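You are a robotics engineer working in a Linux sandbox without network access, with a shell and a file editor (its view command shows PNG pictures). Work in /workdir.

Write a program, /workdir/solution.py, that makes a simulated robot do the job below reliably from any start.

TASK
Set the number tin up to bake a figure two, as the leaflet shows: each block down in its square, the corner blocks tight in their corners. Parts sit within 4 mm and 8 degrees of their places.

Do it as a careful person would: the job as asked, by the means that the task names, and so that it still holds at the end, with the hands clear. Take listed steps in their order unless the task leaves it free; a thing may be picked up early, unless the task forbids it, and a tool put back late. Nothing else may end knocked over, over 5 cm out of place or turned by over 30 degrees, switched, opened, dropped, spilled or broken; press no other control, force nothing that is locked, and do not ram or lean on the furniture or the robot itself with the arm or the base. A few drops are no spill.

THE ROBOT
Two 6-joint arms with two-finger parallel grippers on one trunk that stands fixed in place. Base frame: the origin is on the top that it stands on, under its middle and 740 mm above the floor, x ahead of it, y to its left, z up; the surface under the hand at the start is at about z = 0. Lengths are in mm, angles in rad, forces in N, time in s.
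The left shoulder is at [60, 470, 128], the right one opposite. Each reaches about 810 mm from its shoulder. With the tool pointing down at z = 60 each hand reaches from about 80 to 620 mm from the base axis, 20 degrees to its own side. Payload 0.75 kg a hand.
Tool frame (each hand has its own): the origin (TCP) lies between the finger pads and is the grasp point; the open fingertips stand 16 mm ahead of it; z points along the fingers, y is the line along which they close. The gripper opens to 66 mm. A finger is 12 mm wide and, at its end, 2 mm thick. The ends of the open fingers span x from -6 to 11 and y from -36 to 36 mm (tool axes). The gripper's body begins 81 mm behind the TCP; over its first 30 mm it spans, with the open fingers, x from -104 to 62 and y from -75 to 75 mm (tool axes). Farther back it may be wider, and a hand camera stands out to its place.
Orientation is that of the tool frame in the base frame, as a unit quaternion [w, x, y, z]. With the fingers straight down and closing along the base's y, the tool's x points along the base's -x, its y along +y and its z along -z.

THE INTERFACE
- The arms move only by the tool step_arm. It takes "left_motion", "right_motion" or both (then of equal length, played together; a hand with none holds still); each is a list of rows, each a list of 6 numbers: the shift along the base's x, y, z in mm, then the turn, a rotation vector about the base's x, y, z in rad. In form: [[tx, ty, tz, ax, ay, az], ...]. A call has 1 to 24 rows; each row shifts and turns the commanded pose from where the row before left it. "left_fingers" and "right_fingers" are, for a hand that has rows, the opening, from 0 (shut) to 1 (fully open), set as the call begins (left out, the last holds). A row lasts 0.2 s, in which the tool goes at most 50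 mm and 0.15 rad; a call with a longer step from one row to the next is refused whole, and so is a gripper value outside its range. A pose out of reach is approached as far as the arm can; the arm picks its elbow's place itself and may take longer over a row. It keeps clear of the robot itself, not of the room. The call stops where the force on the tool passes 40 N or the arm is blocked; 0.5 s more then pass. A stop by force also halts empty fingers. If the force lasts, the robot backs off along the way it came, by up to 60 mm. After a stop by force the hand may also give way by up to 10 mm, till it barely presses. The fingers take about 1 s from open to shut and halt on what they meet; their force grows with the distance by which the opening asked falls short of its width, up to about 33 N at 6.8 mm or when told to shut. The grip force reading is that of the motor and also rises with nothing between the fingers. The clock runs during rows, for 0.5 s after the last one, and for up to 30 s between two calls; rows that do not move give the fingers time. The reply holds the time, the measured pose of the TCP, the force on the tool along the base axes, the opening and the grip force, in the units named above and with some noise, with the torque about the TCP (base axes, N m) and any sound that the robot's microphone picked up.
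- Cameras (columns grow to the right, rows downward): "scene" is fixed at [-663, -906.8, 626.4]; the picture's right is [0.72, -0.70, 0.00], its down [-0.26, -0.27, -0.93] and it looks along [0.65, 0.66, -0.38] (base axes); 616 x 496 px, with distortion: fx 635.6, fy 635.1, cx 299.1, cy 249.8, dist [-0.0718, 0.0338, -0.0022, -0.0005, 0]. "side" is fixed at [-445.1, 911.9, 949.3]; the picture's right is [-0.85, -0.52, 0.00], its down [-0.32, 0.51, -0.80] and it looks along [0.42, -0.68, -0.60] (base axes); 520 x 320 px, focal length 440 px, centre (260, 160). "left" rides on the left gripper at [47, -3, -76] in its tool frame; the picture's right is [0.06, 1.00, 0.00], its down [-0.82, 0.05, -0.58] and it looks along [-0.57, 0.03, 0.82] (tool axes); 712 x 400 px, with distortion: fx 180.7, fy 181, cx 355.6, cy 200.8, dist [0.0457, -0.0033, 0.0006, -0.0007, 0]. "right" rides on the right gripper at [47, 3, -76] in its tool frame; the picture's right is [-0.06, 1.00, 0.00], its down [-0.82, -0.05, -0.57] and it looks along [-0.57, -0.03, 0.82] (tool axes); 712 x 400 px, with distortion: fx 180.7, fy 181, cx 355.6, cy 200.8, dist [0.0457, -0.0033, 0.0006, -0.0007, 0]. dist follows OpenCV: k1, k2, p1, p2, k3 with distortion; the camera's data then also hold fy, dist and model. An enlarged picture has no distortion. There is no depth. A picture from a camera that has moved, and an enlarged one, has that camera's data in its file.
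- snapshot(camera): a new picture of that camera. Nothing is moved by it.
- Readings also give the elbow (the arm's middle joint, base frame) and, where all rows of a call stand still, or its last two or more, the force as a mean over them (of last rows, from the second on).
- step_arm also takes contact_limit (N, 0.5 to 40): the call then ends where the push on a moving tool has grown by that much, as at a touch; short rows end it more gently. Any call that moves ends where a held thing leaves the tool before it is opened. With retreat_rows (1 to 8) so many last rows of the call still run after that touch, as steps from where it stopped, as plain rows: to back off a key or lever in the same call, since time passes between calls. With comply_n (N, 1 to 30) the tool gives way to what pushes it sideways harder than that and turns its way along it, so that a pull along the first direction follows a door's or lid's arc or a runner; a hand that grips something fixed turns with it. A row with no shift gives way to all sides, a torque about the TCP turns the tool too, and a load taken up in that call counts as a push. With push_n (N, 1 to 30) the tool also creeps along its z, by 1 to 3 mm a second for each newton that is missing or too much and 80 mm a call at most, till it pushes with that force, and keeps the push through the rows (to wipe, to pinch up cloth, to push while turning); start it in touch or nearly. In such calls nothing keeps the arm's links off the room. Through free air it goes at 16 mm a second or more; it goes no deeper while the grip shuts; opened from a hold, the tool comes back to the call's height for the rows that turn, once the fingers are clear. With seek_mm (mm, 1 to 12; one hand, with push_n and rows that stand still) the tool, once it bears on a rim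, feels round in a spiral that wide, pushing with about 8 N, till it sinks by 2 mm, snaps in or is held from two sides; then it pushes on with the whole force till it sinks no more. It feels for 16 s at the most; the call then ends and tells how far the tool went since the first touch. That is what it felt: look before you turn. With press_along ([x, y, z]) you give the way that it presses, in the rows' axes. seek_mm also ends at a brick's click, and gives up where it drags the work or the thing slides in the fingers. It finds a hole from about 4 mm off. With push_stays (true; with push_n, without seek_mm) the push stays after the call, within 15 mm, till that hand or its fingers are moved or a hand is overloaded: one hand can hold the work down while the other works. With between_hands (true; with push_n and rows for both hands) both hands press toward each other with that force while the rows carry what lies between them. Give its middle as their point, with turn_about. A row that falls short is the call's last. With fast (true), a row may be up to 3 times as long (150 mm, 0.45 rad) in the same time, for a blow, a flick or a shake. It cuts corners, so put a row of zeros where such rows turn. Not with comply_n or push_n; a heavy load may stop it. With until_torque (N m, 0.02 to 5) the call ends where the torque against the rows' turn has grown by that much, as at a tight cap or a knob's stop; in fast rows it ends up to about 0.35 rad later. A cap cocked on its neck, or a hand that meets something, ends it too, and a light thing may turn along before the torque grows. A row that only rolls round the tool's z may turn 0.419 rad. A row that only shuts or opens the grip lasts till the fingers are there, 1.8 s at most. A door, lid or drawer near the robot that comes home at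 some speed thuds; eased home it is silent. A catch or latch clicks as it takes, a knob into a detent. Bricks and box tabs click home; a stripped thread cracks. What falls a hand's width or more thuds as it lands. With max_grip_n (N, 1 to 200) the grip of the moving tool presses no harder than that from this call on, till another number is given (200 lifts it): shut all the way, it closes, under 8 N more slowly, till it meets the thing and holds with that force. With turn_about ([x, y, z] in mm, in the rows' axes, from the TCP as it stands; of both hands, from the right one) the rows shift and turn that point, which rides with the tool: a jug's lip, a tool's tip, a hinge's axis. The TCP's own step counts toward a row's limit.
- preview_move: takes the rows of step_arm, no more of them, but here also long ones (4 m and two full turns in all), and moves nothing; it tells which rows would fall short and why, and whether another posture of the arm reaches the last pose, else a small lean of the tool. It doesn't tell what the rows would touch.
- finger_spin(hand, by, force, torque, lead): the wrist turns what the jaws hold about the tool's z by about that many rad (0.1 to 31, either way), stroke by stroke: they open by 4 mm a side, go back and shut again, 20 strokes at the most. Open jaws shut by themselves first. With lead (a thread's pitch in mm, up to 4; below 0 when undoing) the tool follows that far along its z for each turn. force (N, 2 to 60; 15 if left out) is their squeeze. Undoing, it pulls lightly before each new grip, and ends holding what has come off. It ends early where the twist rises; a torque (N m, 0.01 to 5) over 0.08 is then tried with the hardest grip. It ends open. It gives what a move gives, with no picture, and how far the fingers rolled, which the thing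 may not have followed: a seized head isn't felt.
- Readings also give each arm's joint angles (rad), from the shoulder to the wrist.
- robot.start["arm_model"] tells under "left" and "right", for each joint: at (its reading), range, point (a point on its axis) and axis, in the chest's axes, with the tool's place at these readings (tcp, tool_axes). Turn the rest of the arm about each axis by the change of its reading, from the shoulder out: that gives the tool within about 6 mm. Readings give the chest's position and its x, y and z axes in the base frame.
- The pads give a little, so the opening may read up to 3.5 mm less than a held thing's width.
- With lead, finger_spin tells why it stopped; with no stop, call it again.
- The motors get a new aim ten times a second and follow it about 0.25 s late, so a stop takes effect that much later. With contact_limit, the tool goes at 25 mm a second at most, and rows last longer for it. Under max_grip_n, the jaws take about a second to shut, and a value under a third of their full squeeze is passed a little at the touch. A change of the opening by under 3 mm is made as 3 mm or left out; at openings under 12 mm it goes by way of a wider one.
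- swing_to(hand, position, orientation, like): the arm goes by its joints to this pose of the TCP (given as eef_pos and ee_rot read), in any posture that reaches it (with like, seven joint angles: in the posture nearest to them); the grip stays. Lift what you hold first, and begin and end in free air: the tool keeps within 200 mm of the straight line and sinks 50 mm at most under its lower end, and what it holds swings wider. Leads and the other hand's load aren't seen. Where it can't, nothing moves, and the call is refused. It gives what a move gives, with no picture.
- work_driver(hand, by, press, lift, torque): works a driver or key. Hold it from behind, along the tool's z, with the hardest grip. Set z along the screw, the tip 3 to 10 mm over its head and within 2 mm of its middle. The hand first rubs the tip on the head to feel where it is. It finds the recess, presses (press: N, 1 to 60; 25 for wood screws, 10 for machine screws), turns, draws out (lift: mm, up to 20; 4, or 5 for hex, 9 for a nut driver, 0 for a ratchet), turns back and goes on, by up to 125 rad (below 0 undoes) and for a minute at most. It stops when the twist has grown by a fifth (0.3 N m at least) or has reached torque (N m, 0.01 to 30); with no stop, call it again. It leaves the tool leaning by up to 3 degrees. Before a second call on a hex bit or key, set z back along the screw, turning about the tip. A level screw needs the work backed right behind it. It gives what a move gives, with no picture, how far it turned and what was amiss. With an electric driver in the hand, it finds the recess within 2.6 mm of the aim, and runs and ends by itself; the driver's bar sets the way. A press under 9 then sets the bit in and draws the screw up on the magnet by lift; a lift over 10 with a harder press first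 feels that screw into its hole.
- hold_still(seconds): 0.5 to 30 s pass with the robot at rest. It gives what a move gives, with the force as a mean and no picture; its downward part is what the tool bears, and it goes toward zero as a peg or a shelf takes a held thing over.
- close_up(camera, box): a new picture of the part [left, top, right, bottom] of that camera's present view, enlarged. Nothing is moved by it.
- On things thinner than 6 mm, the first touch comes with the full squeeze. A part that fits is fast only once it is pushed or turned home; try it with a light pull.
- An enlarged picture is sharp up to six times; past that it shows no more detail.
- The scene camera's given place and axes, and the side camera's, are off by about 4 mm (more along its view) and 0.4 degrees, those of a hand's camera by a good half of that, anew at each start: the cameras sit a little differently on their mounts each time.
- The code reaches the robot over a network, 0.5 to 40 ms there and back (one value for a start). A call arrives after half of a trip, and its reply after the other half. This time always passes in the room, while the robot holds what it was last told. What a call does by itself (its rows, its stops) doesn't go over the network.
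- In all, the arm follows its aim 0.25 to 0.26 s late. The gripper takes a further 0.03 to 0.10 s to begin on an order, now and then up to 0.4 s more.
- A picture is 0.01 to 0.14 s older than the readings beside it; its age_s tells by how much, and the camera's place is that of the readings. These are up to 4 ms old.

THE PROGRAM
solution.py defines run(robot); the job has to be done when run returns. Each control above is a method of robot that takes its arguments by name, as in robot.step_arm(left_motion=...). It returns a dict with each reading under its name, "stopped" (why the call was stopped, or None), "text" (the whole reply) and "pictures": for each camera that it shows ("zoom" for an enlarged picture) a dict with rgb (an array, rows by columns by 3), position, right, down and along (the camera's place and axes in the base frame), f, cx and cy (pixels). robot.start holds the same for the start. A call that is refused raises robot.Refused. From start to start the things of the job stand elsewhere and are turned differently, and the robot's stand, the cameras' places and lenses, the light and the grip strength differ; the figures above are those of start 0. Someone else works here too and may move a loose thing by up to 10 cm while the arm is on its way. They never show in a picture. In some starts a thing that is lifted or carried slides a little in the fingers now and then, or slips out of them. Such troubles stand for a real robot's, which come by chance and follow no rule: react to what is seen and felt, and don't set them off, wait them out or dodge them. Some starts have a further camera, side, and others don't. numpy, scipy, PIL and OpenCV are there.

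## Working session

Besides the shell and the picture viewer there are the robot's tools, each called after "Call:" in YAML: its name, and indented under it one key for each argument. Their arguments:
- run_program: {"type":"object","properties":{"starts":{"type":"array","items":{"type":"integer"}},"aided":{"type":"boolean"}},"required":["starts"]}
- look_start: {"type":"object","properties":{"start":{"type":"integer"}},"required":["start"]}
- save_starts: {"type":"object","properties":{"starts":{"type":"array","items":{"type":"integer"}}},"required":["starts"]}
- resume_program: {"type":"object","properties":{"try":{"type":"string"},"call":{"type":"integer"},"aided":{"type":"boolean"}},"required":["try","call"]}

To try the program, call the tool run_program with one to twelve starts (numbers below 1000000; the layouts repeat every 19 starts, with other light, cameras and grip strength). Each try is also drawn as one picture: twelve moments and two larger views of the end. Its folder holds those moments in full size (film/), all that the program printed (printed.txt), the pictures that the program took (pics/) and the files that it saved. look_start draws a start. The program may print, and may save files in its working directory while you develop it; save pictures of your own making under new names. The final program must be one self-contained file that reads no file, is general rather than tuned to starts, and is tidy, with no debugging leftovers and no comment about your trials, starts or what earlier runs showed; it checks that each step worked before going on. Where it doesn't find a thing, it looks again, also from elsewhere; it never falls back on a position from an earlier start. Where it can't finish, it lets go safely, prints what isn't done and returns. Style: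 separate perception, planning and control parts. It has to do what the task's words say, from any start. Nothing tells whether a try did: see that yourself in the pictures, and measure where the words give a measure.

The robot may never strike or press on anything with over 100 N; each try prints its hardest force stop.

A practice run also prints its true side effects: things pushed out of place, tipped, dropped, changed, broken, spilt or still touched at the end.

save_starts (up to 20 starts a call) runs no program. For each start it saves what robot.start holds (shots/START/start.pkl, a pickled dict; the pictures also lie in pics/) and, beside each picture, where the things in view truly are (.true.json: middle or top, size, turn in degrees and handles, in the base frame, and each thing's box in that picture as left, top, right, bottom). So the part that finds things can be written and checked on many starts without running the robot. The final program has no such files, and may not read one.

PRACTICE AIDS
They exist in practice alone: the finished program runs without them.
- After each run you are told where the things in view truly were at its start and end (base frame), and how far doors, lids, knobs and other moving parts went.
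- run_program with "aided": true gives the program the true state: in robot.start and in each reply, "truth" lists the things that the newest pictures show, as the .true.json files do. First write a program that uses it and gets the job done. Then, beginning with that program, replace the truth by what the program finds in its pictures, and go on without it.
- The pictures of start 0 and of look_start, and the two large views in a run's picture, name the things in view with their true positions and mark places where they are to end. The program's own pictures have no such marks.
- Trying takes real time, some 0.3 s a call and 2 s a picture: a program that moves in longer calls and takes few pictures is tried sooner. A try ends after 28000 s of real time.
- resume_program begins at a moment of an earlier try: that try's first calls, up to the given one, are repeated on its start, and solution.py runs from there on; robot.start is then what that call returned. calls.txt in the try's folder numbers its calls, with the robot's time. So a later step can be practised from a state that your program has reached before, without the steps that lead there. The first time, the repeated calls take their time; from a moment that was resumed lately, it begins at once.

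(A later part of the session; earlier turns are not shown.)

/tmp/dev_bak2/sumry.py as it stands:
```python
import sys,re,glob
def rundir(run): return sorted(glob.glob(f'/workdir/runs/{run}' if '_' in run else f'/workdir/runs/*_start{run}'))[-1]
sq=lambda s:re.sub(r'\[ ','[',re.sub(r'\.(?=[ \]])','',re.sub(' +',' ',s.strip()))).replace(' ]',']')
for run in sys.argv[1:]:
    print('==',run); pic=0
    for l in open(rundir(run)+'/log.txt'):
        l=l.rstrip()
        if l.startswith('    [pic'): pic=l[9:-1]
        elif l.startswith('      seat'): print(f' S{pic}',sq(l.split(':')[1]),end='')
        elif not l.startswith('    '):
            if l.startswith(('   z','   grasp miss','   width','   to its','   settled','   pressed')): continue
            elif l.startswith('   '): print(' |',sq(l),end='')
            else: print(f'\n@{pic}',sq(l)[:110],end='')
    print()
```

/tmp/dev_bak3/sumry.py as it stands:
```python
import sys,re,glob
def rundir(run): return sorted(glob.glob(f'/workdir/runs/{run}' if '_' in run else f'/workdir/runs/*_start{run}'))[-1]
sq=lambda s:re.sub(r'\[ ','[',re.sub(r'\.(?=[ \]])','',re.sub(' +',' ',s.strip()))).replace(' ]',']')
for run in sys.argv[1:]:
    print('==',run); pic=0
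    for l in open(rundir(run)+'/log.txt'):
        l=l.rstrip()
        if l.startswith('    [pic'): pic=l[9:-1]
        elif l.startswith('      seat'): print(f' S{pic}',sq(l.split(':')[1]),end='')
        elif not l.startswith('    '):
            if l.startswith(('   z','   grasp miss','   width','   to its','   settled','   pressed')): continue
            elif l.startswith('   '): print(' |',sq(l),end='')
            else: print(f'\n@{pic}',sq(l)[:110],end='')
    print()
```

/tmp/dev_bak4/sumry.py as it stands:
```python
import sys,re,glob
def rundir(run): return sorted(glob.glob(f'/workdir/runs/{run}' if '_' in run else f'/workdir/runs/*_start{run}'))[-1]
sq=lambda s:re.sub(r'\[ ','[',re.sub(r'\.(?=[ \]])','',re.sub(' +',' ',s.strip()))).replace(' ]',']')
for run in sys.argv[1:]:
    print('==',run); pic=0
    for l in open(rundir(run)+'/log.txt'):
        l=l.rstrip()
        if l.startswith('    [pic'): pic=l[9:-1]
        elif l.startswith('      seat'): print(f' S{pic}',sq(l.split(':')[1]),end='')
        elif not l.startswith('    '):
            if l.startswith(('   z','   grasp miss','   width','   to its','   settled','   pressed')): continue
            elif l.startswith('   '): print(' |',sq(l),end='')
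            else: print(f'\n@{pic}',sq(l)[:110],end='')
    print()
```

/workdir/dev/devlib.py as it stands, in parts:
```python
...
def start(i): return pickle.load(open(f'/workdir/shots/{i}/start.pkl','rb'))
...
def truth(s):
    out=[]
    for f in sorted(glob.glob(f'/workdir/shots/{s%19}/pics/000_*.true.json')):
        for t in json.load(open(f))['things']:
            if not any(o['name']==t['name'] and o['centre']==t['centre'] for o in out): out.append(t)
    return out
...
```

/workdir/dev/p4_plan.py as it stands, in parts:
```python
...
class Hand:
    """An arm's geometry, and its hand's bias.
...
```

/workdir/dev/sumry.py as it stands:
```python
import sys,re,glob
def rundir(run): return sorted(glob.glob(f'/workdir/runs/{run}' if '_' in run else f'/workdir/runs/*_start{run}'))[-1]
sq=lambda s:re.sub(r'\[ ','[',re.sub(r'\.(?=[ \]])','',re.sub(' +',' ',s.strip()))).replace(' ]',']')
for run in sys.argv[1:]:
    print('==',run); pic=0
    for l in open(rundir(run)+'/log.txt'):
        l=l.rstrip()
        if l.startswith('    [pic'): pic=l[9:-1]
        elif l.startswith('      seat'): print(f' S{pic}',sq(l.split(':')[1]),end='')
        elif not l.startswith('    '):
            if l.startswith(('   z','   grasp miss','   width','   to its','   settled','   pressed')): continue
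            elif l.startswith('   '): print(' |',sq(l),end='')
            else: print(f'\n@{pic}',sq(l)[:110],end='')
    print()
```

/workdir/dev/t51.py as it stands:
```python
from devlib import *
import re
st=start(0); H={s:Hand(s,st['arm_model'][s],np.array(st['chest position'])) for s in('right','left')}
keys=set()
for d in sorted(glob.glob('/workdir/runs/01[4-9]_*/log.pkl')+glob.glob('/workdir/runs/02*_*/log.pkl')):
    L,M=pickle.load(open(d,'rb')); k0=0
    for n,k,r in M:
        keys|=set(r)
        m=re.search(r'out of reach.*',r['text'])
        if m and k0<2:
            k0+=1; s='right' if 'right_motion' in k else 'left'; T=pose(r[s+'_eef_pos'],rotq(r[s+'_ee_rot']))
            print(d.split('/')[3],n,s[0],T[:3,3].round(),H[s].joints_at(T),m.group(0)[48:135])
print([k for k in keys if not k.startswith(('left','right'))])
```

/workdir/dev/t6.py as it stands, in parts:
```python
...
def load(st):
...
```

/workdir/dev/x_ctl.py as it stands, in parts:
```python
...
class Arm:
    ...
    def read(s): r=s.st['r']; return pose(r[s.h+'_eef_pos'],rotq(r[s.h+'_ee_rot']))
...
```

```bash
cd /workdir/dev; cat p3_find.py
```

```text
def find_fingers(views):
    """How far the fingers lie from where the views have them, in the tool's frame."""
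    fits = [fit_shape(view, view.fingers.shape, view.tool, None, 7, (4, 4, 4, 1e-4, 1e-4, 1e-4))
            for view in views]
    offsets = [apply(inverse(view.tool), fit.pose[:3, 3])
               for view, fit in zip(views, fits) if fit.support > 0.75]
    return np.median(offsets, 0) if offsets else np.zeros(3)


def on_right_squares(view, fit, obstacles, leeway):
    """Shifts a fit of the tin by whole squares, for as long as that makes it better."""
    while True:
        other = best_fit([fit_shape(view, TIN, fit.pose @ pose(PITCH * way), obstacles, 6, leeway)
                          for way in compass(4)])
        if other.merit <= 1.03 * fit.merit:
            return fit
        fit = polished(view, TIN, other, obstacles, leeway)


def find_tin(view, obstacles):
    """Searches all that the picture shows of the table for the tin."""
    places = grid(np.arange(80, 520, 8), np.arange(-300, 300, 8))
    places = places[view.frames(view.project(np.c_[places, np.zeros(len(places))]))]
    if not len(places):
        return None
    leeway = (30, 30, 10, 0.1, 0.1, 0.1)
    fit = find_flat(view, TIN, places, np.arange(-40, 41, 4) * DEG, obstacles, 8, leeway)
    fit = on_right_squares(view, fit, obstacles, leeway)
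    print(f"      tin anywhere hits {fit.hits} support {fit.support:.2f} at {fit.pose[:3, 3].round()}")  #dev
    return fit if fit.support > 0.6 and fit.hits > 120 and tilt_of(fit.pose) < 12 * DEG else None


def find_tin_again(view, last, obstacles, placed):
    """Finds the tin, with the blocks that are placed in it, within half a square of its last pose."""
    doubt = view.bias.doubt(view.reading)
    leeway = np.array([2, 2, 1.2, 0.008, 0.008, 0.015]) + doubt * np.array([6, 6, 4, 0.03, 0.03, 0.03])
    riders = [Thing(block.shape, inverse(last) @ block.pose) for block in placed]
    fit = fit_shape(view, TIN, last, obstacles, 3.5, leeway, riders)
    if fit.support < 0.85:
        print(f"      tin near hits {fit.hits} support {fit.support:.2f} doubt {doubt:.2f}")  #dev
        steps = np.arange(-24, 25, 4)
        far = find_flat(view, TIN, last[:2, 3] + grid(steps, steps),
                        yaw_of(last) + np.arange(-8, 9, 2) * DEG, obstacles + placed, 4, 2 * leeway)
        for other in (fit_shape(view, TIN, far.pose, obstacles, 3.5, leeway, riders), far):
            if other.merit > (1.3 - 0.25 * doubt) * fit.merit:
                fit = other
    print(f"      tin hits {fit.hits} support {fit.support:.2f} moved {(fit.pose[:3, 3] - last[:3, 3]).round(1)} {(difference(last, fit.pose)[1] / DEG).round(1)}")  #dev
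    return fit if fit.support > 0.65 and fit.hits > 12 + 30 * doubt else None


def find_leaflet(view, tin):
    """Searches beyond the head end of the tin for the leaflet."""
    places = tin.pose[:2, 3] + grid(np.arange(130, 330, 10), np.arange(-200, 201, 10))
    fit = find_flat(view, LEAFLET, places, np.arange(-30, 31, 3) * DEG, [tin], 10,
                    (20, 20, 3, 0.01, 0.01, 0.1))
    return fit if fit.support > 0.45 and fit.hits > 30 else None


@lru_cache
def search_attitudes(shape):
    """Rotations of a block, from likely to unlikely: resting, leaning, and all of them."""
    def spun(downs, count):
        spins = about(Z, np.arange(count) * 2 * np.pi / count)
        return [spins @ turn_between(down, -Z) for down in downs]

    def without_twins(attitudes):
        likeness = [np.einsum("nij,ij->n", attitudes, twin[:3, :3] @ turn([0.1, 0.2, 0.3]))
                    for twin in shape.symmetries]
        return attitudes[np.argmax(likeness, 0) == 0]

    heights, angles = np.linspace(-0.99, 0.99, 90), 2.4 * np.arange(90)
    sphere = np.c_[np.sqrt(1 - heights ** 2)[:, None] * np.c_[np.cos(angles), np.sin(angles)], heights]
    kinds = shape.resting_attitudes(36), spun(0.27 * compass(6) - Z, 28), spun(sphere, 20)
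    return [without_twins(np.vstack(kind)) for kind in kinds]


class BlockSearch:
    """Finds the blocks of one shape in one picture, one after the other."""

    def __init__(self, view, shape, obstacles):
        self.view, self.shape, self.obstacles = view, shape, list(obstacles)
        self.coloured = shape.tint * view.tint > TINT_LIMIT
        self.bare = ~self.coloured & (view.brightness > DARK)

    def cover(self, *shapes, grow=0):
        return self.view.cover([thing for thing in self.obstacles if thing.shape in shapes], grow)

    def all(self, level, thorough):
        """The blocks, other than the obstacles, that rest at about this height."""
        view, found = self.view, []
        spots = grid(*(np.arange(-450, 450, 3) + middle for middle in view.eye[:2]), [level + 22])
        spots = spots[(spots[:, 0] > -80) & (spots[:, 0] < 700) & (np.abs(spots[:, 1]) < 525)]
        spots = spots[view.frames(view.project(spots))]
        spots = spots[self.coloured[view.cells(view.project(spots))]]
        spots = spots[view.sees(spots, [thing for thing in self.obstacles if thing.shape is LEAFLET])]
        while len(spots):
            left = np.uint8(self.coloured & view.free & ~self.cover(SQUARE, CORNER, grow=2))
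            depth = cv2.distanceTransform(left, cv2.DIST_L2, 3)[view.cells(view.project(spots))]
            depth /= view.focal[0] / ((spots - view.eye) @ view.camera[:3, 2])
            if depth.max() < 7:
                break
            apart = length(spots - spots[np.argmax(depth)])
            fit = self.best_at(spots[(apart < 36) & (depth > 3)], level, thorough)
            if fit is not None:
                found.append(Thing(self.shape, fit.pose))
                self.obstacles.append(found[-1])
            spots = spots[apart > (6 if fit else 25)]
        return found

    def best_at(self, spots, level, thorough):
        best, most = None, 0.55
        for attitudes in search_attitudes(self.shape)[:3 if thorough else 2]:
            if most < 0.8:
                for fit in self.fits_at(spots[::1 + len(attitudes) // 400], level, attitudes):
                    worth = self.worth(fit)
                    if worth > most and self.stands_out(fit):
                        best, most = fit, worth
        return best

    def stands_out(self, fit):
        """Whether the colour ends round a fit, as it does not on a coloured floor."""
        block = [Thing(self.shape, fit.pose)]
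        inner, outer = (self.view.cover(block, round(mm * self.view.scale(block[0].middle))) for mm in (4, 12))
        around = outer & ~inner & self.view.free & ~self.cover(self.shape, grow=2)
        return np.sum(self.coloured & around) <= 0.6 * around.sum()

    def fits_at(self, spots, level, attitudes):
        """Fits from the likeliest poses that have the block's middle on the rays to these spots."""
        view, shape = self.view, self.shape
        heights = level - np.min(attitudes[:, 2] @ (shape.corners - shape.middle).T, 1)
        shares = (heights - view.eye[2]) / (spots[0, 2] - view.eye[2])
        middles = view.eye + shares[:, None, None] * (spots - view.eye)
        poses = pose(middles - (attitudes @ shape.middle)[:, None], attitudes[:, None]).reshape(-1, 4, 4)
        blocked = ~view.free | self.cover(SQUARE, CORNER)
        allowed = self.coloured | blocked | self.cover(TIN)
        pixels = view.project(apply(poses, shape.inside))
        poses = poses[np.sum(view.frames(pixels) & ~allowed[view.cells(pixels)], 1) <= 1]
        if not len(poses):
            return []
        near, showing = line_scores(view, shape, poses, blocked, 4.5, 3)
        guesses = best_apart(poses, near / (showing + 8), shape.inside, 12, 7)
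        return [self.refit(guess, 5, (10, 10, 5, 0.2, 0.2, 0.2)) for guess in guesses]

    def refit(self, guess, reach, leeway=None):
        """leeway is as for fit_shape; left out, it grows with the reach."""
        leeway = leeway or (2 * reach, 2 * reach, 5, *[0.025 * reach] * 3)
        return fit_shape(self.view, self.shape, guess, self.obstacles, reach, leeway)

    def refits(self, guess):
        return [self.refit(guess, reach) for reach in (2, 4, 7)]

    def best_of(self, fits, head_start=0.0):
        """The pose of the worthiest fit, and its worth. Of nearly equal ones the first is taken."""
        worths = np.array([self.worth(fit) for fit in fits])
        print("        worths", worths.round(2)) if head_start else None  #dev
        best = np.argmax(worths > worths.max() - 0.025) if worths[0] < worths.max() - head_start else 0
        return fits[best].pose, worths[best]

    def worth(self, fit):
        """Near 1 for a fit whose lines are all there and that is coloured all over."""
        thing, view = Thing(self.shape, fit.pose), self.view
        pixels = np.argwhere(view.cover([thing])[::4, ::4] & view.free[::4, ::4])[:, ::-1] * 4
        if len(pixels) < 10 or thing.lowest < -15:
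            return 0.0
        grey = pixels[self.bare[pixels[:, 1], pixels[:, 0]]]
        rays = np.c_[(grey - view.centre) / view.focal, np.ones(len(grey))] @ view.camera[:3, :3].T
        depth = (thing.middle - view.eye) @ view.camera[:3, 2]
        bare = view.sees(view.eye + depth * rays, self.obstacles).sum() / len(pixels)
        inside = apply(fit.pose, self.shape.inside)
        sunk = max([0] + [-other.distance(inside).min() for other in self.obstacles])
        return 1.08 * fit.support * fit.hits / (fit.hits + 12) - 3 * max(bare - 0.04, 0) - 0.05 * sunk


class Scene:
    """What is known of the things on the table."""

    def __init__(self, fixtures):
        self.fixtures, self.tin, self.leaflet = fixtures, None, None
        self.blocks = []        # all that are known and not in a hand
        self.placed = {}        # those of them that were seen to sit in a place, by place

    def things(self, without=None):
        return [thing for thing in (self.tin, self.leaflet, *self.blocks)
                if thing is not None and thing is not without]

    def obstacles(self, without=None):
        return self.fixtures + self.things(without)

    def loose(self, shape=None):
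        return [block for block in self.blocks
                if block not in self.placed.values() and shape in (None, block.shape)]

    def loosen(self, block):
        self.placed = {place: other for place, other in self.placed.items() if other is not block}

    def drop(self, block):
        """Forgets a block."""
        self.loosen(block)
        self.blocks = [other for other in self.blocks if other is not block]

    def in_tin(self, at):
        """A pose in the tin's frame."""
        return inverse(self.tin.pose) @ at

    def holds(self, point, margin=0.0):
        """Whether a point lies over the tin's floor, or within a margin of it."""
        apart = np.abs(apply(inverse(self.tin.pose), point)[:2])
        return np.all(apart - margin < (2.5 * PITCH, 1.5 * PITCH))

    def missing(self):
        """The shapes of which fewer blocks are known than the figure takes."""
        return [shape for shape in (SQUARE, CORNER)
                if sum(block.shape is shape for block in self.blocks) < 4]

    def take_tin(self, view, fit):
        """Levels the hand by the tin, and moves what is in and by the tin along with it."""
        seen = view.bias.level(view.reading, fit.pose)
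        view.locate()
        if self.tin is not None:
            along = [block for block in self.blocks if self.holds(block.middle)]
            if self.leaflet is not None and length(seen[:3, 3] - self.tin.pose[:3, 3]) < 35:
                along.append(self.leaflet)
            for thing in along:
                thing.pose = seen @ self.in_tin(thing.pose)
        self.tin = Thing(TIN, seen)

    def see_tin(self, view, load=None, anywhere=False, least=0.0):
        """Whether the picture shows the tin with at least this support; brings it up to date."""
        held = [Thing(load.shape, view.tool @ load.pose)] if load else []
        fit = find_tin(view, held) if anywhere else find_tin_again(
            view, self.tin.pose, self.loose() + held, list(self.placed.values()))
        if fit is None or fit.support < least:
            return False
        self.take_tin(view, fit)
        return True

    def shown_share(self, view, block):
        """How much of a block the picture should show."""
        points = block.shape.lines_from(apply(inverse(block.pose), view.eye))[0]
        return view.sees(apply(block.pose, points[::3]), self.things(block)).mean()

    def see_block(self, view, block, least=0.6):
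        """Whether the picture shows a block about where it was; brings its pose up to date."""
        search = BlockSearch(view, block.shape, self.things(block))
        seen, worth = search.best_of(search.refits(block.pose))
        print(f"      {block.shape.name} at {block.middle.round(0)} worth {worth:.2f} moved {(seen[:3, 3] - block.pose[:3, 3]).round(1)} {(difference(block.pose, seen)[1] / DEG).round(1)}")  #dev
        if worth > least:
            block.pose = seen
        return worth > least

    def see_seated(self, view, block, place):
        """Like see_block, for a block at a place in the tin: it lies flat there, or tipped up by a rib."""
        search = BlockSearch(view, block.shape, self.things(block))
        seat = block.shape.nearest_twin(self.tin.pose @ place.pose, block.pose)[0]
        flat = max((search.refit(seat, reach, (2, 2, 0.2, 0.003, 0.003, 0.03)) for reach in (2.5, 5)),
                   key=search.worth)
        guesses = (seat @ pose(3 * side + 1.4 * Z, turn(np.cross(side, Z) * 3.4 * DEG)) for side in compass(4))
        tipped = [search.refit(guess, 2.5, (2, 2, 0.5, 0.03, 0.03, 0.03)) for guess in guesses]
        tipped = [fit for fit in tipped if place.has_room_for(self.in_tin(fit.pose))]
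        seen, worth = search.best_of([flat, *tipped], 0.06)
        if worth > 0.55:
            block.pose = seen
        return worth > 0.55

    def tells_of(self, view, block):
        """Blocks in the tin are only told apart in a picture that was matched to the tin."""
        among = self.holds(block.middle) or any(length(other.middle - block.middle) < 28
                                                for other in self.placed.values())
        return not among or view.bias.doubt(view.reading) < 0.02

    def see_blocks(self, view, thorough=False):
        """Brings the loose blocks in a picture up to date and adds new ones; returns those seen."""
        seen, unseen = [], {}
        for block in filter(lambda block: self.tells_of(view, block), self.loose()):
            shown = self.shown_share(view, block)
            if shown > 0.4 and self.see_block(view, block, 0.72):
                seen.append(block)
            else:
                unseen[block] = shown
        self.blocks = [block for block in self.blocks if block not in unseen]
        found = []
        for level in (5.0, TIN_RIM) if thorough else (5.0,):
            for shape in (SQUARE, CORNER):
                found += BlockSearch(view, shape, self.things() + found).all(level, thorough)
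        found = [block for block in found if self.tells_of(view, block)]
        for block, shown in unseen.items():
            same = [new for new in found if new.shape is block.shape
                    and length(new.middle - block.middle) < 30]
            if same:
                block.pose = block.shape.nearest_twin(same[0].pose, block.pose)[0]
                found.remove(same[0])
                seen.append(block)
            if same or shown < 0.75:
                self.blocks.append(block)
            print(f"      unseen {block.shape.name} {block.middle.round(0)} tilt {tilt_of(block.pose) / DEG:.0f} shown {shown:.2f} again {bool(same)}") if shown >= 0.4 or same else None  #dev
        for new in found:  #dev
            print(f"      new {new.shape.name} {new.middle.round(0)} tilt {tilt_of(new.pose) / DEG:.0f}")  #dev
        self.blocks += found
        return seen + found

    def see_held(self, view, load, steady=True):
        """Whether the picture shows the load, a block in the tool's frame; brings it up to date.

        A steady load is taken to be where it was unless it clearly looks otherwise.
        """
        search, last = BlockSearch(view, load.shape, self.things()), view.tool @ load.pose
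        same = search.refit(last, 1.5, (0.6, 0.6, 0.6, 0.01, 0.01, 0.01))
        seen, worth = search.best_of([same, *search.refits(last)], 0.06 * steady)
        if worth < 0.6:
            print(f"      held near worth {worth:.2f}")  #dev
            pad = apply(view.tool, PAD)
            spins = rotate(view.tool, grid([0], np.arange(-90, 91, 10), (-12, 0, 12)) * DEG)
            swung = search.best_of([search.refit(turned(last, spin, pad), 6) for spin in spins])
            if swung[1] > max(worth + 0.15, 0.68):
                seen, worth = swung
        moved = difference(load.pose, inverse(view.tool) @ seen)  #dev
        print(f"      held worth {worth:.2f} moved {moved[0].round(1)} {(moved[1] / DEG).round(1)}")  #dev
        if worth > 0.5:
            load.pose = inverse(view.tool) @ seen
        return worth > 0.5
```

```bash
cd /workdir/dev; cat devlib.py; python - <<'E'
import pickle
L,M=pickle.load(open('/workdir/runs/020_start2015/log.pkl','rb'))
c=0
for n,k,r in M:
    if 'out of reach' in r['text']:
        c+=1
        if c in(1,2,5): print(n,r['text'][:1500]); print('---')
print(c, list(r.keys()))
E
python sumry.py 020_start2015 | cut -c1-260
```

```text
import sys,pickle,json,glob,time,os
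sys.path.insert(0,'/workdir')
for f in sorted(glob.glob('/workdir/dev/p[0-9]*_*.py')): exec(compile(open(f).read(),f,'exec'))
from mont import mont
np.set_printoptions(precision=2,suppress=True,linewidth=200)
def rotq(q): return Rotation.from_quat([q[1],q[2],q[3],q[0]]).as_matrix()
def rview(r,h,p,offset=np.zeros(3)):
    T=pose(r[h+'_eef_pos'],rotq(r[h+'_ee_rot'])); return View(p,T,T@pose(offset),offset,r[h+'_gripper_width'])
def start(i): return pickle.load(open(f'/workdir/shots/{i}/start.pkl','rb'))
def canvas(v,k=1): return cv2.resize(v.rgb[:,:,::-1].astype(np.uint8),None,fx=k,fy=k,interpolation=cv2.INTER_CUBIC)
def draw(im,v,shape,at,k=1,col=(0,0,255),obst=()):
    P=apply(at,shape.lines_from(apply(inverse(at),v.eye))[0])
    if obst is not None: P=P[v.sees(P,obst)]
    for u in (v.project(P)+.5)*k-.5:
        if abs(u).max()<5000: cv2.circle(im,(int(round(u[0]*4)),int(round(u[1]*4))),3,col,-1,cv2.LINE_AA,2)
def truth(s):
    out=[]
    for f in sorted(glob.glob(f'/workdir/shots/{s%19}/pics/000_*.true.json')):
        for t in json.load(open(f))['things']:
            if not any(o['name']==t['name'] and o['centre']==t['centre'] for o in out): out.append(t)
    return out
SH=dict(S=SQUARE,C=CORNER,T=TIN,L=LEAFLET)
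def rundir(run): return glob.glob(f'/workdir/runs/{run}' if '_' in run else f'/workdir/runs/*_start{run}')[-1] if '_' in run else sorted(glob.glob(f'/workdir/runs/*_start{run}'))[-1]
def looks(run):
    d=rundir(run); fs=[f for f in sorted(glob.glob(d+'/pics/*.png'),key=lambda f:int(os.path.basename(f).split('_')[0])) if not os.path.basename(f).startswith('000')]
    L=pickle.load(open(d+'/log.pkl','rb'))[0]; assert len(L)==len(fs),(len(L),len(fs))
    return {l['n']:dict(l,file=f) for l,f in zip(L,fs)}
def replay(run,l):
    f=l['file']; b=Bias(); b.sag,b.rise,b.offset=l['bias']; b.levelled_at=l.get('lev')
    v=View(dict(l['pic'],rgb=cv2.imread(f)[:,:,::-1]),l['reading'],l['opening'],b,l['white']); sc=Scene([])
    for k,p,pl in l['things']:
        t=Thing(SH[k],p.copy())
        if k=='T': sc.tin=t
        elif k=='L': sc.leaflet=t
        else:
            sc.blocks.append(t)
            if pl: sc.placed[len(sc.placed)]=t
    return v,sc,l['load'] and Thing(SH[l['load'][0]],l['load'][1].copy())
def drawfit(im,v,shape,at,obst,k=1):
    m=match_lines(v,shape,at,obst,0.8)
    if m is None: return
    pts,found=m.points,m.found&(np.abs(m.gaps)<m.reach/2)
    for u,f in zip((v.project(pts)+.5)*k-.5,found): cv2.circle(im,(int(round(u[0]*4)),int(round(u[1]*4))),4,(0,200,0) if f else (0,0,255),-1,cv2.LINE_AA,2)
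def true_rel(l,v,sc,at):
    """truth of the block nearest to pose `at`, in the true tin's frame"""
    T=l['truth'] or []; tin=[t for t in T if t['name']=='number tin']
    if not tin: return None
    F=flat_pose(*tin[0]['centre'][:2],0,wrap(tin[0]['yaw']+90,180)*DEG); me=apply(sc.in_tin(at),(0,0,33))
    B=[(apply(inverse(F),t['centre']),t) for t in T if t['name'].endswith('tin block')]
    c,t=min(B,key=lambda b:length(b[0]-me)); return c,t['yaw']-yaw_of(F)/DEG,t['tilt'],t['foot_top_z']
268 time_s: 371.4
left_eef_pos: [280.1, 470.0, 292.1]
left_ee_rot: [-0.016, 0.0, 1.0, 0.008]
left_contact_force: [-0.1, 0.0, 0.4]
left_torque: [0.01, -0.01, -0.01]
left_gripper_width: 37.4
left_gripper_force: 0.1
left_joint angles: [0.014, -0.414, 0.0, 1.766, -0.016, 1.822, 0.009]
left_elbow: [-6.0, 470.8, 426.9]
right_eef_pos: [156.2, -319.9, 62.9]
right_ee_rot: [-0.03, 0.948, 0.172, 0.267]
right_contact_force: [0.1, 0.7, 2.6]
right_torque: [-0.06, 0.0, -0.12]
right_gripper_width: 38.4
right_gripper_force: 0.1
right_joint angles: [1.595, -0.613, 0.0, 2.801, -0.681, 0.918, -1.491]
right_elbow: [63.2, -594.1, 408.1]
right hand out of reach, approached as far as the arm can: row 2 (row 2: the arm would meet the robot's body; short by 11.0 mm and 0.0 rad)
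right joints allow a turn about the tool's z of: [0.873, -0.175]
chest position: [0.0, -0.1, 128.1]
chest axes: [[1.0, 0.0, 0.0], [0.0, 1.0, 0.0], [0.0, 0.0, 1.0]]
---
270 time_s: 372.4
left_eef_pos: [280.1, 470.0, 292.1]
left_ee_rot: [-0.016, 0.0, 1.0, 0.008]
left_contact_force: [-0.3, -0.3, 0.9]
left_torque: [0.04, 0.02, 0.0]
left_gripper_width: 37.4
left_gripper_force: 0.2
left_joint angles: [0.014, -0.414, 0.0, 1.766, -0.016, 1.822, 0.009]
left_elbow: [-6.0, 470.8, 426.9]
right_eef_pos: [155.9, -328.5, 62.3]
right_ee_rot: [-0.01, 0.949, 0.172, 0.263]
right_contact_force: [-1.5, 1.0, 1.9]
right_torque: [-0.07, 0.01, -0.08]
right_gripper_width: 38.4
right_gripper_force: 0.1
right_joint angles: [1.597, -0.621, 0.0, 2.803, -0.656, 0.96, -1.517]
right_elbow: [63.1, -596.1, 407.0]
right hand out of reach, approached as far as the arm can: row 2 (row 2: the arm would meet the robot's body; short by 9.0 mm and 0.0 rad)
right joints allow a turn about the tool's z of: [0.175, 0.0]
chest position: [0.0, -0.1, 128.1]
chest axes: [[1.0, 0.0, 0.0], [0.0, 1.0, 0.0], [0.0, 0.0, 1.0]]
---
276 time_s: 375.6
left_eef_pos: [280.1, 470.0, 292.1]
left_ee_rot: [-0.016, 0.0, 1.0, 0.008]
left_contact_force: [0.1, -0.4, -0.7]
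left_torque: [0.02, 0.03, -0.01]
left_gripper_width: 37.4
left_gripper_force: 0.1
left_joint angles: [0.014, -0.414, 0.0, 1.766, -0.016, 1.822, 0.009]
left_elbow: [-6.0, 470.8, 426.9]
right_eef_pos: [138.5, -369.0, 89.7]
right_ee_rot: [0.045, 0.95, 0.172, 0.258]
right_contact_force: [3.3, 3.4, -1.5]
right_torque: [0.12, -0.02, 0.18]
right_gripper_width: 37.8
right_gripper_force: 0.1
right_joint angles: [1.789, -0.798, 0.0, 2.773, -0.534, 1.326, -1.536]
right_elbow: [98.1, -639.1, 379.9]
right hand out of reach, approached as far as the arm can: row 1 (row 1: the arm would meet the robot's body; short by 36.0 mm and 0.052 rad)
right joints allow a turn about the tool's z of: [0.0, -0.349]
chest position: [0.0, -0.1, 128.1]
chest axes: [[1.0, 0.0, 0.0], [0.0, 1.0, 0.0], [0.0, 0.0, 1.0]]
---
15 ['stopped', 'text', 'time_s', 'left_eef_pos', 'left_ee_rot', 'left_contact_force', 'left_mean force', 'left_torque', 'left_gripper_width', 'left_gripper_force', 'left_joint angles', 'left_elbow', 'right_eef_pos', 'right_ee_rot', 'right_contact_force', 'right_mean force', 'right_torque', 'right_gripper_width', 'right_gripper_force', 'right_joint angles', 'right_elbow', "right joints allow a turn about the tool's z of", 'chest position', 'chest axes', 'truth']
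== 020_start2015

@16 leaflet (230, 50, 0) (array([514., 128., 7]), 3, 90, np.float64(0.92))
@16 upper left square: left cost 0.3 width 15.0 tilt 0 from [359 279 36] leaning 1 S46 [-0.1 0.6 -0] [0.1 0.2 -0] S48 [-0.2 -0.4 0.4] [-0.7 0.3 -0.1]
@48 upper middle square: left cost 0.2 width 15.0 tilt 0 from [316 357 32] leaning 0 S76 [-0.2 -0.3 -0.1] [-0 0.1 -0.1] S78 [-0.2 -0.3 -0.2] [0 0.1 -0.2]
@78 lower right square: left cost 0.3 width 15.0 tilt 0 from [282 250 31] leaning 1 S105 [-0.1 0.1 -0] [0.1 0.1 -0] S107 [-0 0.1 -0] [0.2 0.1 -0.1]
@107 lower middle square: left cost 0.4 width 15.0 tilt 0 from [220 396 32] leaning 11 S133 [-0.2 0.1 -0] [0 0.2 -0] S135 [-0.1 0.1 -0] [0.1 0.3 0]
@135 top left corner: left cost 5.0 width 15.0 tilt 15 from [240 -95 34] leaning 12 S161 [0.2 0.6 -0] [0.1 -0.2 -0.2] S163 [0.1 0.4 -0] [0.1 -0.1 -0.3]
@163 top right corner: right cost 4.1 width 15.0 tilt 15 from [441 -159 34] leaning 1 S191 [0.4 0.4 -0] [-0.1 -0 -0.3] S193 [0.6 0.3 -0.1] [-0 -0.1 -0.3]
@193 middle left corner: right cost 11.2 width 15.0 tilt 30 from [146 -276 30] leaning 1
@205 Trying again: a move was stopped: stopped in row 8 (right hand): the held thing left the tool; the commanded p
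@209 middle left corner: right cost 22.0 width 15.0 tilt 45 from [424 -293 14] leaning 89 | to (array([162., -193., 4]), 0)
@231 middle left corner: right cost 9.9 width 15.0 tilt 30 from [151 -190 27] leaning 1 S261 [-0.2 -0.6 0] [0.1 0 1.6] S263 [-0.3 -0.6 0.1] [0.1 0 1.5]
@263 middle right corner: right cost 17.7 width 15.0 tilt 60 from [217 -297 18] leaning 90
@275 Trying again: the hand does not get to the corner.
@275 Trying again: the right arm has no clear way.
@275 Trying again: the right arm has no clear way.
@275 Trying again: the right arm has no clear way.
@275 Trying again: the right arm has no clear way.
@275 Trying again: the right arm has no clear way.
@283 middle right corner: right cost 17.8 width 15.0 tilt 60 from [215 -293 21] leaning 91
@283 Trying again: the right arm has no clear way.
@287 middle right corner: right cost 19.2 width 15.0 tilt 60 from [215 -294 21] leaning 91
@287 Trying again: the right arm has no clear way.
@287 Not done: middle right corner
```

```bash
cd /workdir/dev; python t51.py | cut -c1-220; python sumry.py 020_start2023 020_start2016 | cut -c1-260
```

```text
015_start14 353 l [ 120. -151.   82.] [-1.66  0.96  0.86  0.76  1.02 -1.27] row 3 (row 3: the arm would meet the robot's body; short by 29.0 mm and 0.035 rad)
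015_start14 361 l [ 133. -192.   24.] [-1.62  1.13  0.76  0.79  0.83 -1.23] row 1 (row 1: the arm would meet the robot's body; short by 3.0 mm and 0.0 rad)
016_start120 271 r [ 222. -437.   50.] [-0.51  0.16  2.36  0.6   1.3  -2.75] row 1 (row 1: the arm would meet the robot's body; short by 8.0 mm and 0.017 rad)
016_start120 273 r [ 220. -436.   52.] [-0.51  0.16  2.36  0.59  1.32 -2.75] row 3 (row 3: the arm would meet the robot's body; short by 9.0 mm and 0.0 rad)
020_start2015 268 r [ 156. -320.   63.] [ 1.59 -0.42  2.61 -0.68  0.92 -1.49] row 2 (row 2: the arm would meet the robot's body; short by 11.0 mm and 0.0 rad)
020_start2015 270 r [ 156. -328.   62.] [ 1.6  -0.42  2.61 -0.65  0.96 -1.52] row 2 (row 2: the arm would meet the robot's body; short by 9.0 mm and 0.0 rad)
['stopped in row 5 (right hand)', 'stopped in row 6 (right hand)', 'chest axes', 'stopped in row 5 (left hand)', 'chest position', 'stopped in row 8 (left hand)', 'time_s', 'stopped in row 6 (left hand)', 'truth', 'stopp
== 020_start2023

@16 leaflet (230, 50, 0) (array([476., -24., -2]), 0, 81, np.float64(0.88))
@16 upper left square: left cost 0.3 width 15.0 tilt 0 from [244 246 38] leaning 1 S45 [0.2 0.2 0.1] [-0.2 0.2 -0.6] S47 [-0 0 0.1] [-0.3 0.3 -0.3]
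@47 upper middle square: left cost 0.6 width 15.0 tilt 0 from [372 218 35] leaning 1 S76 [-0.5 -0.3 -0.1] [0 -0.1 -0.4] S78 [-0.5 -0.2 -0.1] [-0.1 -0.1 -0.4]
@78 lower right square: left cost 0.3 width 15.0 tilt 0 from [309 337 37] leaning 1 S108 [0.5 0.3 -0] [-0.1 0.1 0.4] S110 [0.5 0.2 -0.1] [0 0.2 0.3]
@110 lower middle square: left cost 0.2 width 15.0 tilt 0 from [411 293 33] leaning 2 S137 [-0 3 1.5] [3.7 -0.1 -1.3] S145 [0.7 -0.7 0] [-0.1 -0.1 0.8] S147 [0.5 -0.8 -0.2] [-0.2 0 -0.1]
@147 top left corner: right cost 9.7 width 15.0 tilt 30 from [304 -194 36] leaning 1
@153 Trying again: the corner is no longer where it was.
@156 top left corner: right cost 9.7 width 15.0 tilt 30 from [384 -296 33] leaning 1
@175 Trying again: the tin is not where it was. S188 [0.3 0.6 -0.1] [0 0 -0] S188 [-0.8 -0.1 -0.1] [0.1 -0.1 -0.4] S188 [0.6 -0.4 -0.1] [-0 -0 0.2] S188 [1.1 -0.4 0] [0.2 -0.2 0.2]
@188 top left corner: right cost 10.5 width 15.0 tilt 30 from [390 -340 30] leaning 0
@193 Trying again: the corner is no longer where it was.
@198 top left corner: right cost 10.4 width 15.0 tilt 30 from [313 -206 33] leaning 3
@202 Trying again: the corner is no longer where it was.
@205 top left corner: right cost 10.7 width 15.0 tilt 30 from [255 -297 82] leaning 12
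@209 Trying again: the corner is no longer where it was.
@217 top left corner: right cost 10.7 width 15.0 tilt 30 from [199 -293 18] leaning 1
@220 Trying again: the corner is no longer where it was.
@223 top left corner: right cost 11.6 width 15.0 tilt 30 from [302 -211 20] leaning 4 S254 [-0.1 0.2 0.1] [0.1 0 0.9] S256 [0.6 -0.8 -0.1] [-0.1 0.1 1]
@256 top right corner: right cost 4.0 width 15.0 tilt 15 from [390 -329 18] leaning 5 S283 [-0.6 1.1 0] [0 -0.1 -0.3] S285 [-0.6 0.8 -0.1] [-0.1 -0.1 -0.4]
@285 middle left corner: right cost 7.6 width 15.0 tilt 20 from [235 -315 28] leaning 3 S317 [-1 0.4 -0] [-0.1 -0.1 -0.7] S319 [-1.2 0.1 0] [-0.1 -0.1 -0.4]
@319 middle right corner: right cost 25.9 width 45.4 tilt 90 from [216 -75 13] leaning 86 | to (array([176., -229., 29]), 90)
@337 middle right corner: right cost 15.3 width 15.0 tilt 45 from [151 -224 18] leaning 91 | to (array([159., -229., 4]), 0)
@355 middle right corner: right cost 3.2 width 15.0 tilt 0 from [149 -220 30] leaning 0
@359 Trying again: the corner is no longer where it was.
@361 middle right corner: right cost 15.3 width 15.0 tilt 45 from [91 -243 14] leaning 91 | to (array([147., -208., 4]), 0)
@383 middle right corner: right cost 3.2 width 15.0 tilt 0 from [150 -220 30] leaning 0
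@387 Trying again: the corner is no longer where it was.
@389 middle right corner: right cost 17.6 width 15.0 tilt 60 from [155 -181 9] leaning 91 | to (array([138., -217., 4]), 0)
@408 middle right corner: right cost 3.3 width 15.0 tilt 0 from [149 -220 30] leaning 0
@412 Trying again: the corner is no longer where it was.
@414 middle right corner: right cost 15.1 width 15.0 tilt 45 from [110 -206 9] leaning 91 | to (array([288., -217., 4]), 0)
@433 middle right corner: right cost 3.2 width 15.0 tilt 0 from [303 -219 24] leaning 2 S459 [0.4 -1.2 0.8] [-1 -1 0.3] S461 [-0.4 -0.3 -0] [0 0 0.5] S464 [0.5 0.4 0] [0 -0 -0.1] S464 [-0.6 -0.7 0] [-0.2 -0.2 -0.5] S464 [0.6 -0.4 -0.1] [-0.1 -0.1 0.9] S464 [0.
== 020_start2016

@16 leaflet (230, 50, 0) (array([462., 88., 6]), -1, 86, np.float64(0.89))
@16 upper left square: left cost 0.3 width 15.0 tilt 0 from [343 414 33] leaning 1 S44 [-0.7 -0.4 -0.2] [0 -0.2 0.3] S46 [-0.7 -0.4 -0.3] [-0.1 -0.2 0.3]
@46 upper middle square: left cost 0.3 width 15.0 tilt 0 from [201 241 29] leaning 1 S74 [-0.1 -0.1 -0] [-0.2 -0.1 -0.3] S76 [-0.1 -0 -0.2] [-0.3 0 -0.3]
@76 lower right square: left cost 0.3 width 15.0 tilt 0 from [310 221 33] leaning 0 S105 [-0.5 0.8 -0.2] [-0.1 -0.1 0.1] S107 [-0.4 0.7 -0.2] [-0.1 -0.1 0.1]
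@107 lower middle square: left cost 0.3 width 15.0 tilt 0 from [231 396 29] leaning 2 S135 [0.4 -0 -0.1] [0.1 0 -0.3] S137 [0.3 -0.1 -0.1] [0.3 0 -0.2]
@137 top left corner: left cost 9.6 width 15.0 tilt 30 from [287 -130 34] leaning 0 S164 [0.1 0.5 0.1] [0 -0 0] S166 [0.1 0.3 0] [-0 -0.1 -0.1]
@166 top right corner: right cost 4.0 width 15.0 tilt 15 from [223 -241 34] leaning 2 S194 [0.7 0.7 -0.1] [-0 -0 -0.5] S196 [0.7 0.6 -0.1] [-0 -0.1 -0.3]
@196 middle left corner: right cost 10.7 width 15.0 tilt 30 from [340 -265 35] leaning 12
@199 Trying again: the corner is no longer where it was.
@201 middle left corner: right cost 25.4 width 45.4 tilt 90 from [407 -100 26] leaning 90 | to (array([143., -245., 4]), 90)
@220 middle left corner: left cost 14.6 width 15.0 tilt 30 from [152 -220 21] leaning 87 S251 [0.7 0.7 -0] [-0.1 0.1 0.2] S253 [0.6 0.5 -0] [-0 0 -0.5]
@253 middle right corner: right cost 14.4 width 15.0 tilt 45 from [307 -173 23] leaning 87
@257 Trying again: the corner is no longer where it was.
@260 middle right corner: right cost 16.5 width 15.0 tilt 60 from [317 -178 24] leaning 91 | to (array([138., -217., 4]), 0)
@280 middle right corner: right cost 3.1 width 15.0 tilt 0 from [148 -218 33] leaning 1
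@284 Trying again: the corner is no longer where it was.
@286 middle right corner: right cost 14.8 width 15.0 tilt 45 from [134 -191 15] leaning 90 | to (array([288., -217., 4]), 0)
@304 middle right corner: right cost 3.1 width 15.0 tilt 0 from [304 -221 31] leaning 3 S332 [-0.5 -0.5 -0.1] [-0.1 -0 0.1] S334 [-0.3 -0.6 0] [0 -0.1 0.3] S337 [-0.4 -0.1 -0.1] [0 0 0.1] S337 [-0.1 0.2 -0] [-0 -0.1 -0.3] S337 [-0.3 0.5 -0.1] [-0 -0.1 -1] S337
```

```bash
cd /workdir/dev; cat t37.py t21.py; cat /workdir/mont.py; python - <<'E'
exec(open('devlib.py').read())
L,M=pickle.load(open('/workdir/runs/020_start2023/log.pkl','rb'))
st=start(2023%19); H=Hand('right',st['arm_model']['right'],np.array(st['chest position']))
for n,k,r in M:
    if 345<=n<=357 or 372<=n<=385 or 398<=n<=409 or 424<=n<=434:
        T=[t for t in (r.get('truth') or []) if t['name'].startswith('corner') and t['centre'][1]<-150]
        print(n,len(k['right_motion']) if 'right_motion' in k else 'L',k.get('right_fingers') and round(k['right_fingers']*66),np.array(r['right_eef_pos']),np.array(r['right_contact_force']),r['right_gripper_width'],[(t['centre'],t['tilt']) for t in T])
E
```

```text
from devlib import *
ims=[]
for a in sys.argv[1:]:
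    run,ns=a.split(':'); L=looks(run); K=sorted(L)
    for n in map(int,ns.split(',')):
        v,sc,load=replay(run,L[n]); im=canvas(v)
        for b in sc.loose(): draw(im,v,b.shape,b.pose,1,(255,120,0),sc.things(b))
        if load: draw(im,v,load.shape,v.tool@load.pose,1,(255,120,0),sc.things())
        if n!=K[-1]:
            _,s2,l2=replay(run,L[K[K.index(n)+1]])
            for b in s2.loose(): draw(im,v,b.shape,b.pose,1,(0,0,255),s2.things(b))
            if l2 and load: draw(im,v,l2.shape,v.tool@l2.pose,1,(0,0,255),s2.things())
        cv2.putText(im,f'{run}:{n}',(5,20),0,0.7,(0,255,255),2); ims.append(im)
cv2.imwrite('/tmp/v.png',mont(ims,2))
from devlib import *
ims=[]
for a in sys.argv[1:]:
    run,ns=a.split(':'); L=looks(run)
    for n in map(int,ns.split(',')):
        v,sc,load=replay(run,L[n]); im=canvas(v); held=[]; print('--',a,n,'tool',v.tool[:3,3].round(),L[n]['side'])
        if load:
            sc.see_held(v,load); held=[Thing(load.shape,v.tool@load.pose)]; drawfit(im,v,load.shape,held[0].pose,sc.things())
        if sc.tin:
            draw(im,v,TIN,sc.tin.pose,1,(255,120,0),sc.blocks+held)
            sc.see_tin(v,load); held=[Thing(load.shape,v.tool@load.pose)] if load else []
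            drawfit(im,v,TIN,sc.tin.pose,sc.blocks+held)
        cv2.putText(im,f'{run}:{n}',(5,20),0,0.7,(0,255,255),2); ims.append(im)
cv2.imwrite('/tmp/v.png',mont(ims,2))
import pickle,sys,cv2,numpy as np
def mont(ims,cols,w=None):
    H=max(i.shape[0] for i in ims);W=max(i.shape[1] for i in ims)
    rows=(len(ims)+cols-1)//cols
    o=np.zeros((H*rows,W*cols,3),np.uint8)
    for k,i in enumerate(ims): o[k//cols*H:k//cols*H+i.shape[0],k%cols*W:k%cols*W+i.shape[1]]=i
    if w: o=cv2.resize(o,(w,int(w*o.shape[0]/o.shape[1])),interpolation=cv2.INTER_AREA)
    return o
if __name__=='__main__':
    for name,ss in (('a',range(0,9)),('b',range(9,19))):
        ims=[pickle.load(open(f'shots/{s}/start.pkl','rb'))['pictures']['scene']['rgb'] for s in ss]
        print([i.shape for i in ims])
        cv2.imwrite(f'/tmp/m_{name}.png',mont(ims,3 if name=='a' else 4,1900)[:,:,::-1])
345 3 0.0 [ 109.9 -235.    18.1] [-1.1  0.3  3.6] 13.3 [([149.0, -244.0, 25.0], 90), ([324.0, -207.0, 4.0], 0)]
346 8 None [ 109.4 -235.4  123.7] [-0.1  0.3 -4.9] 13.3 [([149.0, -246.0, 130.0], 89), ([324.0, -207.0, 4.0], 0)]
348 24 None [ 154.7 -219.5  172.1] [-3.4 -2.8 -0.7] 13.3 [([161.0, -237.0, 143.0], 1), ([324.0, -207.0, 4.0], 0)]
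350 7 None [ 153.9 -219.2   91.2] [ 1.  -0.1  2. ] 13.3 [([159.0, -236.0, 62.0], 2), ([324.0, -207.0, 4.0], 0)]
351 6 None [ 152.3 -219.9   76.1] [0.1 0.7 1.4] 13.1 [([157.0, -238.0, 47.0], 2), ([324.0, -207.0, 4.0], 0)]
352 3 None [ 152.1 -220.2   76.4] [ 1.   0.4 -2.1] 13.1 [([157.0, -238.0, 48.0], 2), ([324.0, -207.0, 4.0], 0)]
353 3 38 [ 152.1 -220.1   76.5] [ 0.8  1.8 -1.4] 38.1 [([94.0, -254.0, 25.0], 90), ([324.0, -207.0, 4.0], 0)]
354 5 None [ 183.3 -219.5  108.3] [-3.9 -2.9 -0.4] 38.1 [([94.0, -254.0, 25.0], 90), ([324.0, -207.0, 4.0], 0)]
356 3 38 [ 183.5 -219.4  108.4] [-2.8 -2.7 -0.7] 38.1 [([94.0, -254.0, 25.0], 90), ([324.0, -207.0, 4.0], 0)]
357 24 None [ 157.5 -220.5  129.4] [2.3 3.8 0.5] 38.1 [([94.0, -254.0, 25.0], 90), ([324.0, -207.0, 4.0], 0)]
372 3 0.0 [  54.4 -245.1   20.9] [ 1.  -0.4  0.1] 13.1 [([94.0, -255.0, 25.0], 90), ([324.0, -207.0, 4.0], 0)]
373 8 None [  54.7 -246.8  125.2] [ 0.4  1.5 -4.3] 13.1 [([94.0, -258.0, 130.0], 90), ([324.0, -207.0, 4.0], 0)]
375 24 None [ 127.3 -218.6  162.3] [ 0.8 -2.8 -2.4] 13.3 [([154.0, -206.0, 143.0], 25), ([324.0, -207.0, 4.0], 0)]
376 8 None [ 146.9 -216.3  171.4] [ 0.5 -4.1 -2.1] 13.3 [([165.0, -211.0, 146.0], 8), ([324.0, -207.0, 4.0], 0)]
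378 6 None [ 145.2 -216.2   93.6] [0.8 0.1 1.6] 13.3 [([159.0, -209.0, 66.0], 2), ([324.0, -207.0, 4.0], 0)]
379 6 None [ 146.4 -217.4   78.5] [-0.3  0.7  2.4] 13.3 [([160.0, -211.0, 51.0], 1), ([324.0, -207.0, 4.0], 0)]
380 3 None [ 146.4 -217.3   78.3] [-1.3  2.9 -2.6] 13.3 [([160.0, -210.0, 51.0], 1), ([324.0, -207.0, 4.0], 0)]
381 3 38 [ 146.5 -217.5   78.3] [-1.1  2.9 -0.8] 38.2 [([152.0, -181.0, 0.0], 90), ([324.0, -207.0, 4.0], 0)]
382 5 None [ 124.5 -205.1  115.9] [-0.5  0.2 -3.6] 38.2 [([152.0, -181.0, 0.0], 90), ([324.0, -207.0, 4.0], 0)]
384 3 38 [ 124.4 -204.9  116.7] [ 0.5  1.6 -2.5] 38.2 [([152.0, -181.0, 0.0], 90), ([324.0, -207.0, 4.0], 0)]
385 24 None [ 142.2 -223.2  136.3] [1.7 4.5 1. ] 38.2 [([152.0, -181.0, 0.0], 90), ([324.0, -207.0, 4.0], 0)]
398 9 None [ 132.3 -146.9  126.3] [ 0.2  0.8 -4.6] 13.4 [([150.0, -182.0, 108.0], 90), ([324.0, -207.0, 4.0], 0)]
400 24 None [ 163.6 -220.9  168.7] [ 3.5  2.2 -0.8] 13.4 [([143.0, -222.0, 136.0], 3), ([324.0, -207.0, 4.0], 0)]
401 2 None [ 163.4 -220.9  168.8] [ 3.1  3.  -1.7] 13.4 [([143.0, -222.0, 136.0], 3), ([324.0, -207.0, 4.0], 0)]
403 7 None [ 162.9 -221.3   79.8] [1.2 0.1 0.7] 13.4 [([141.0, -224.0, 50.0], 4), ([324.0, -207.0, 4.0], 0)]
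404 5 None [ 161.5 -220.9   69.1] [ 1.3 -0.2  0.7] 13.4 [([139.0, -223.0, 39.0], 4), ([324.0, -207.0, 4.0], 0)]
405 3 None [ 161.4 -220.5   69.4] [ 2.5  0.8 -1.4] 13.4 [([139.0, -222.0, 40.0], 4), ([324.0, -207.0, 4.0], 0)]
406 3 38 [ 161.4 -220.5   69.4] [ 2.7  1.9 -1.9] 38.4 [([107.0, -216.0, 0.0], 90), ([324.0, -207.0, 4.0], 0)]
407 5 None [ 197.2 -230.4   91.4] [-3.9 -1.6  0.3] 38.4 [([107.0, -216.0, 0.0], 90), ([324.0, -207.0, 4.0], 0)]
409 3 38 [ 197.4 -230.3   91.5] [-2.6 -2.2 -0.2] 38.4 [([107.0, -216.0, 0.0], 90), ([324.0, -207.0, 4.0], 0)]
425 24 None [ 305.5 -225.   170.7] [-5.  -2.7 -1.2] 13.5 [([285.0, -224.0, 141.0], 2), ([324.0, -207.0, 4.0], 0)]
426 1 None [ 305.6 -224.9  170.7] [-5.  -2.5 -1.8] 13.4 [([285.0, -224.0, 141.0], 2), ([324.0, -207.0, 4.0], 0)]
428 6 None [ 307.3 -224.5   92.5] [ 2.1 -0.3  1.6] 13.4 [([286.0, -224.0, 63.0], 2), ([324.0, -207.0, 4.0], 0)]
429 6 None [ 306.8 -223.5   76.8] [ 1.  -0.1  1.5] 13.4 [([285.0, -223.0, 48.0], 2), ([324.0, -207.0, 4.0], 0)]
430 3 None [ 306.8 -223.5   76.8] [ 0.1  0.2 -1.2] 13.4 [([285.0, -223.0, 48.0], 2), ([324.0, -207.0, 4.0], 0)]
431 3 38 [ 306.8 -223.4   76.9] [-0.2 -0.1  0.1] 38.4 [([284.0, -222.0, 41.0], 0), ([324.0, -207.0, 4.0], 0)]
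432 5 None [ 336.8 -230.5  108.8] [-5.1 -2.5  0.2] 38.4 [([284.0, -222.0, 41.0], 0), ([324.0, -207.0, 4.0], 0)]
434 3 38 [ 337.1 -230.5  108.8] [-3.9 -0.6 -0.7] 38.4 [([284.0, -222.0, 41.0], 0), ([324.0, -207.0, 4.0], 0)]
```

```bash
cd /workdir/dev; python t37.py 020_start2023:349,355,383,408; python - <<'E'
exec(open('devlib.py').read())
for s in range(19):
    print(s,[(t['name'],t['centre'],t.get('size'),t.get('yaw')) for t in truth(s) if 'block' not in t['name'] and 'leaflet' not in t['name'] and t['name']!='number tin'])
E
```

```text
0 []
1 []
2 []
3 []
4 []
5 []
6 []
7 []
8 []
9 []
10 []
11 []
12 []
13 []
14 []
15 []
16 []
17 []
18 []
```

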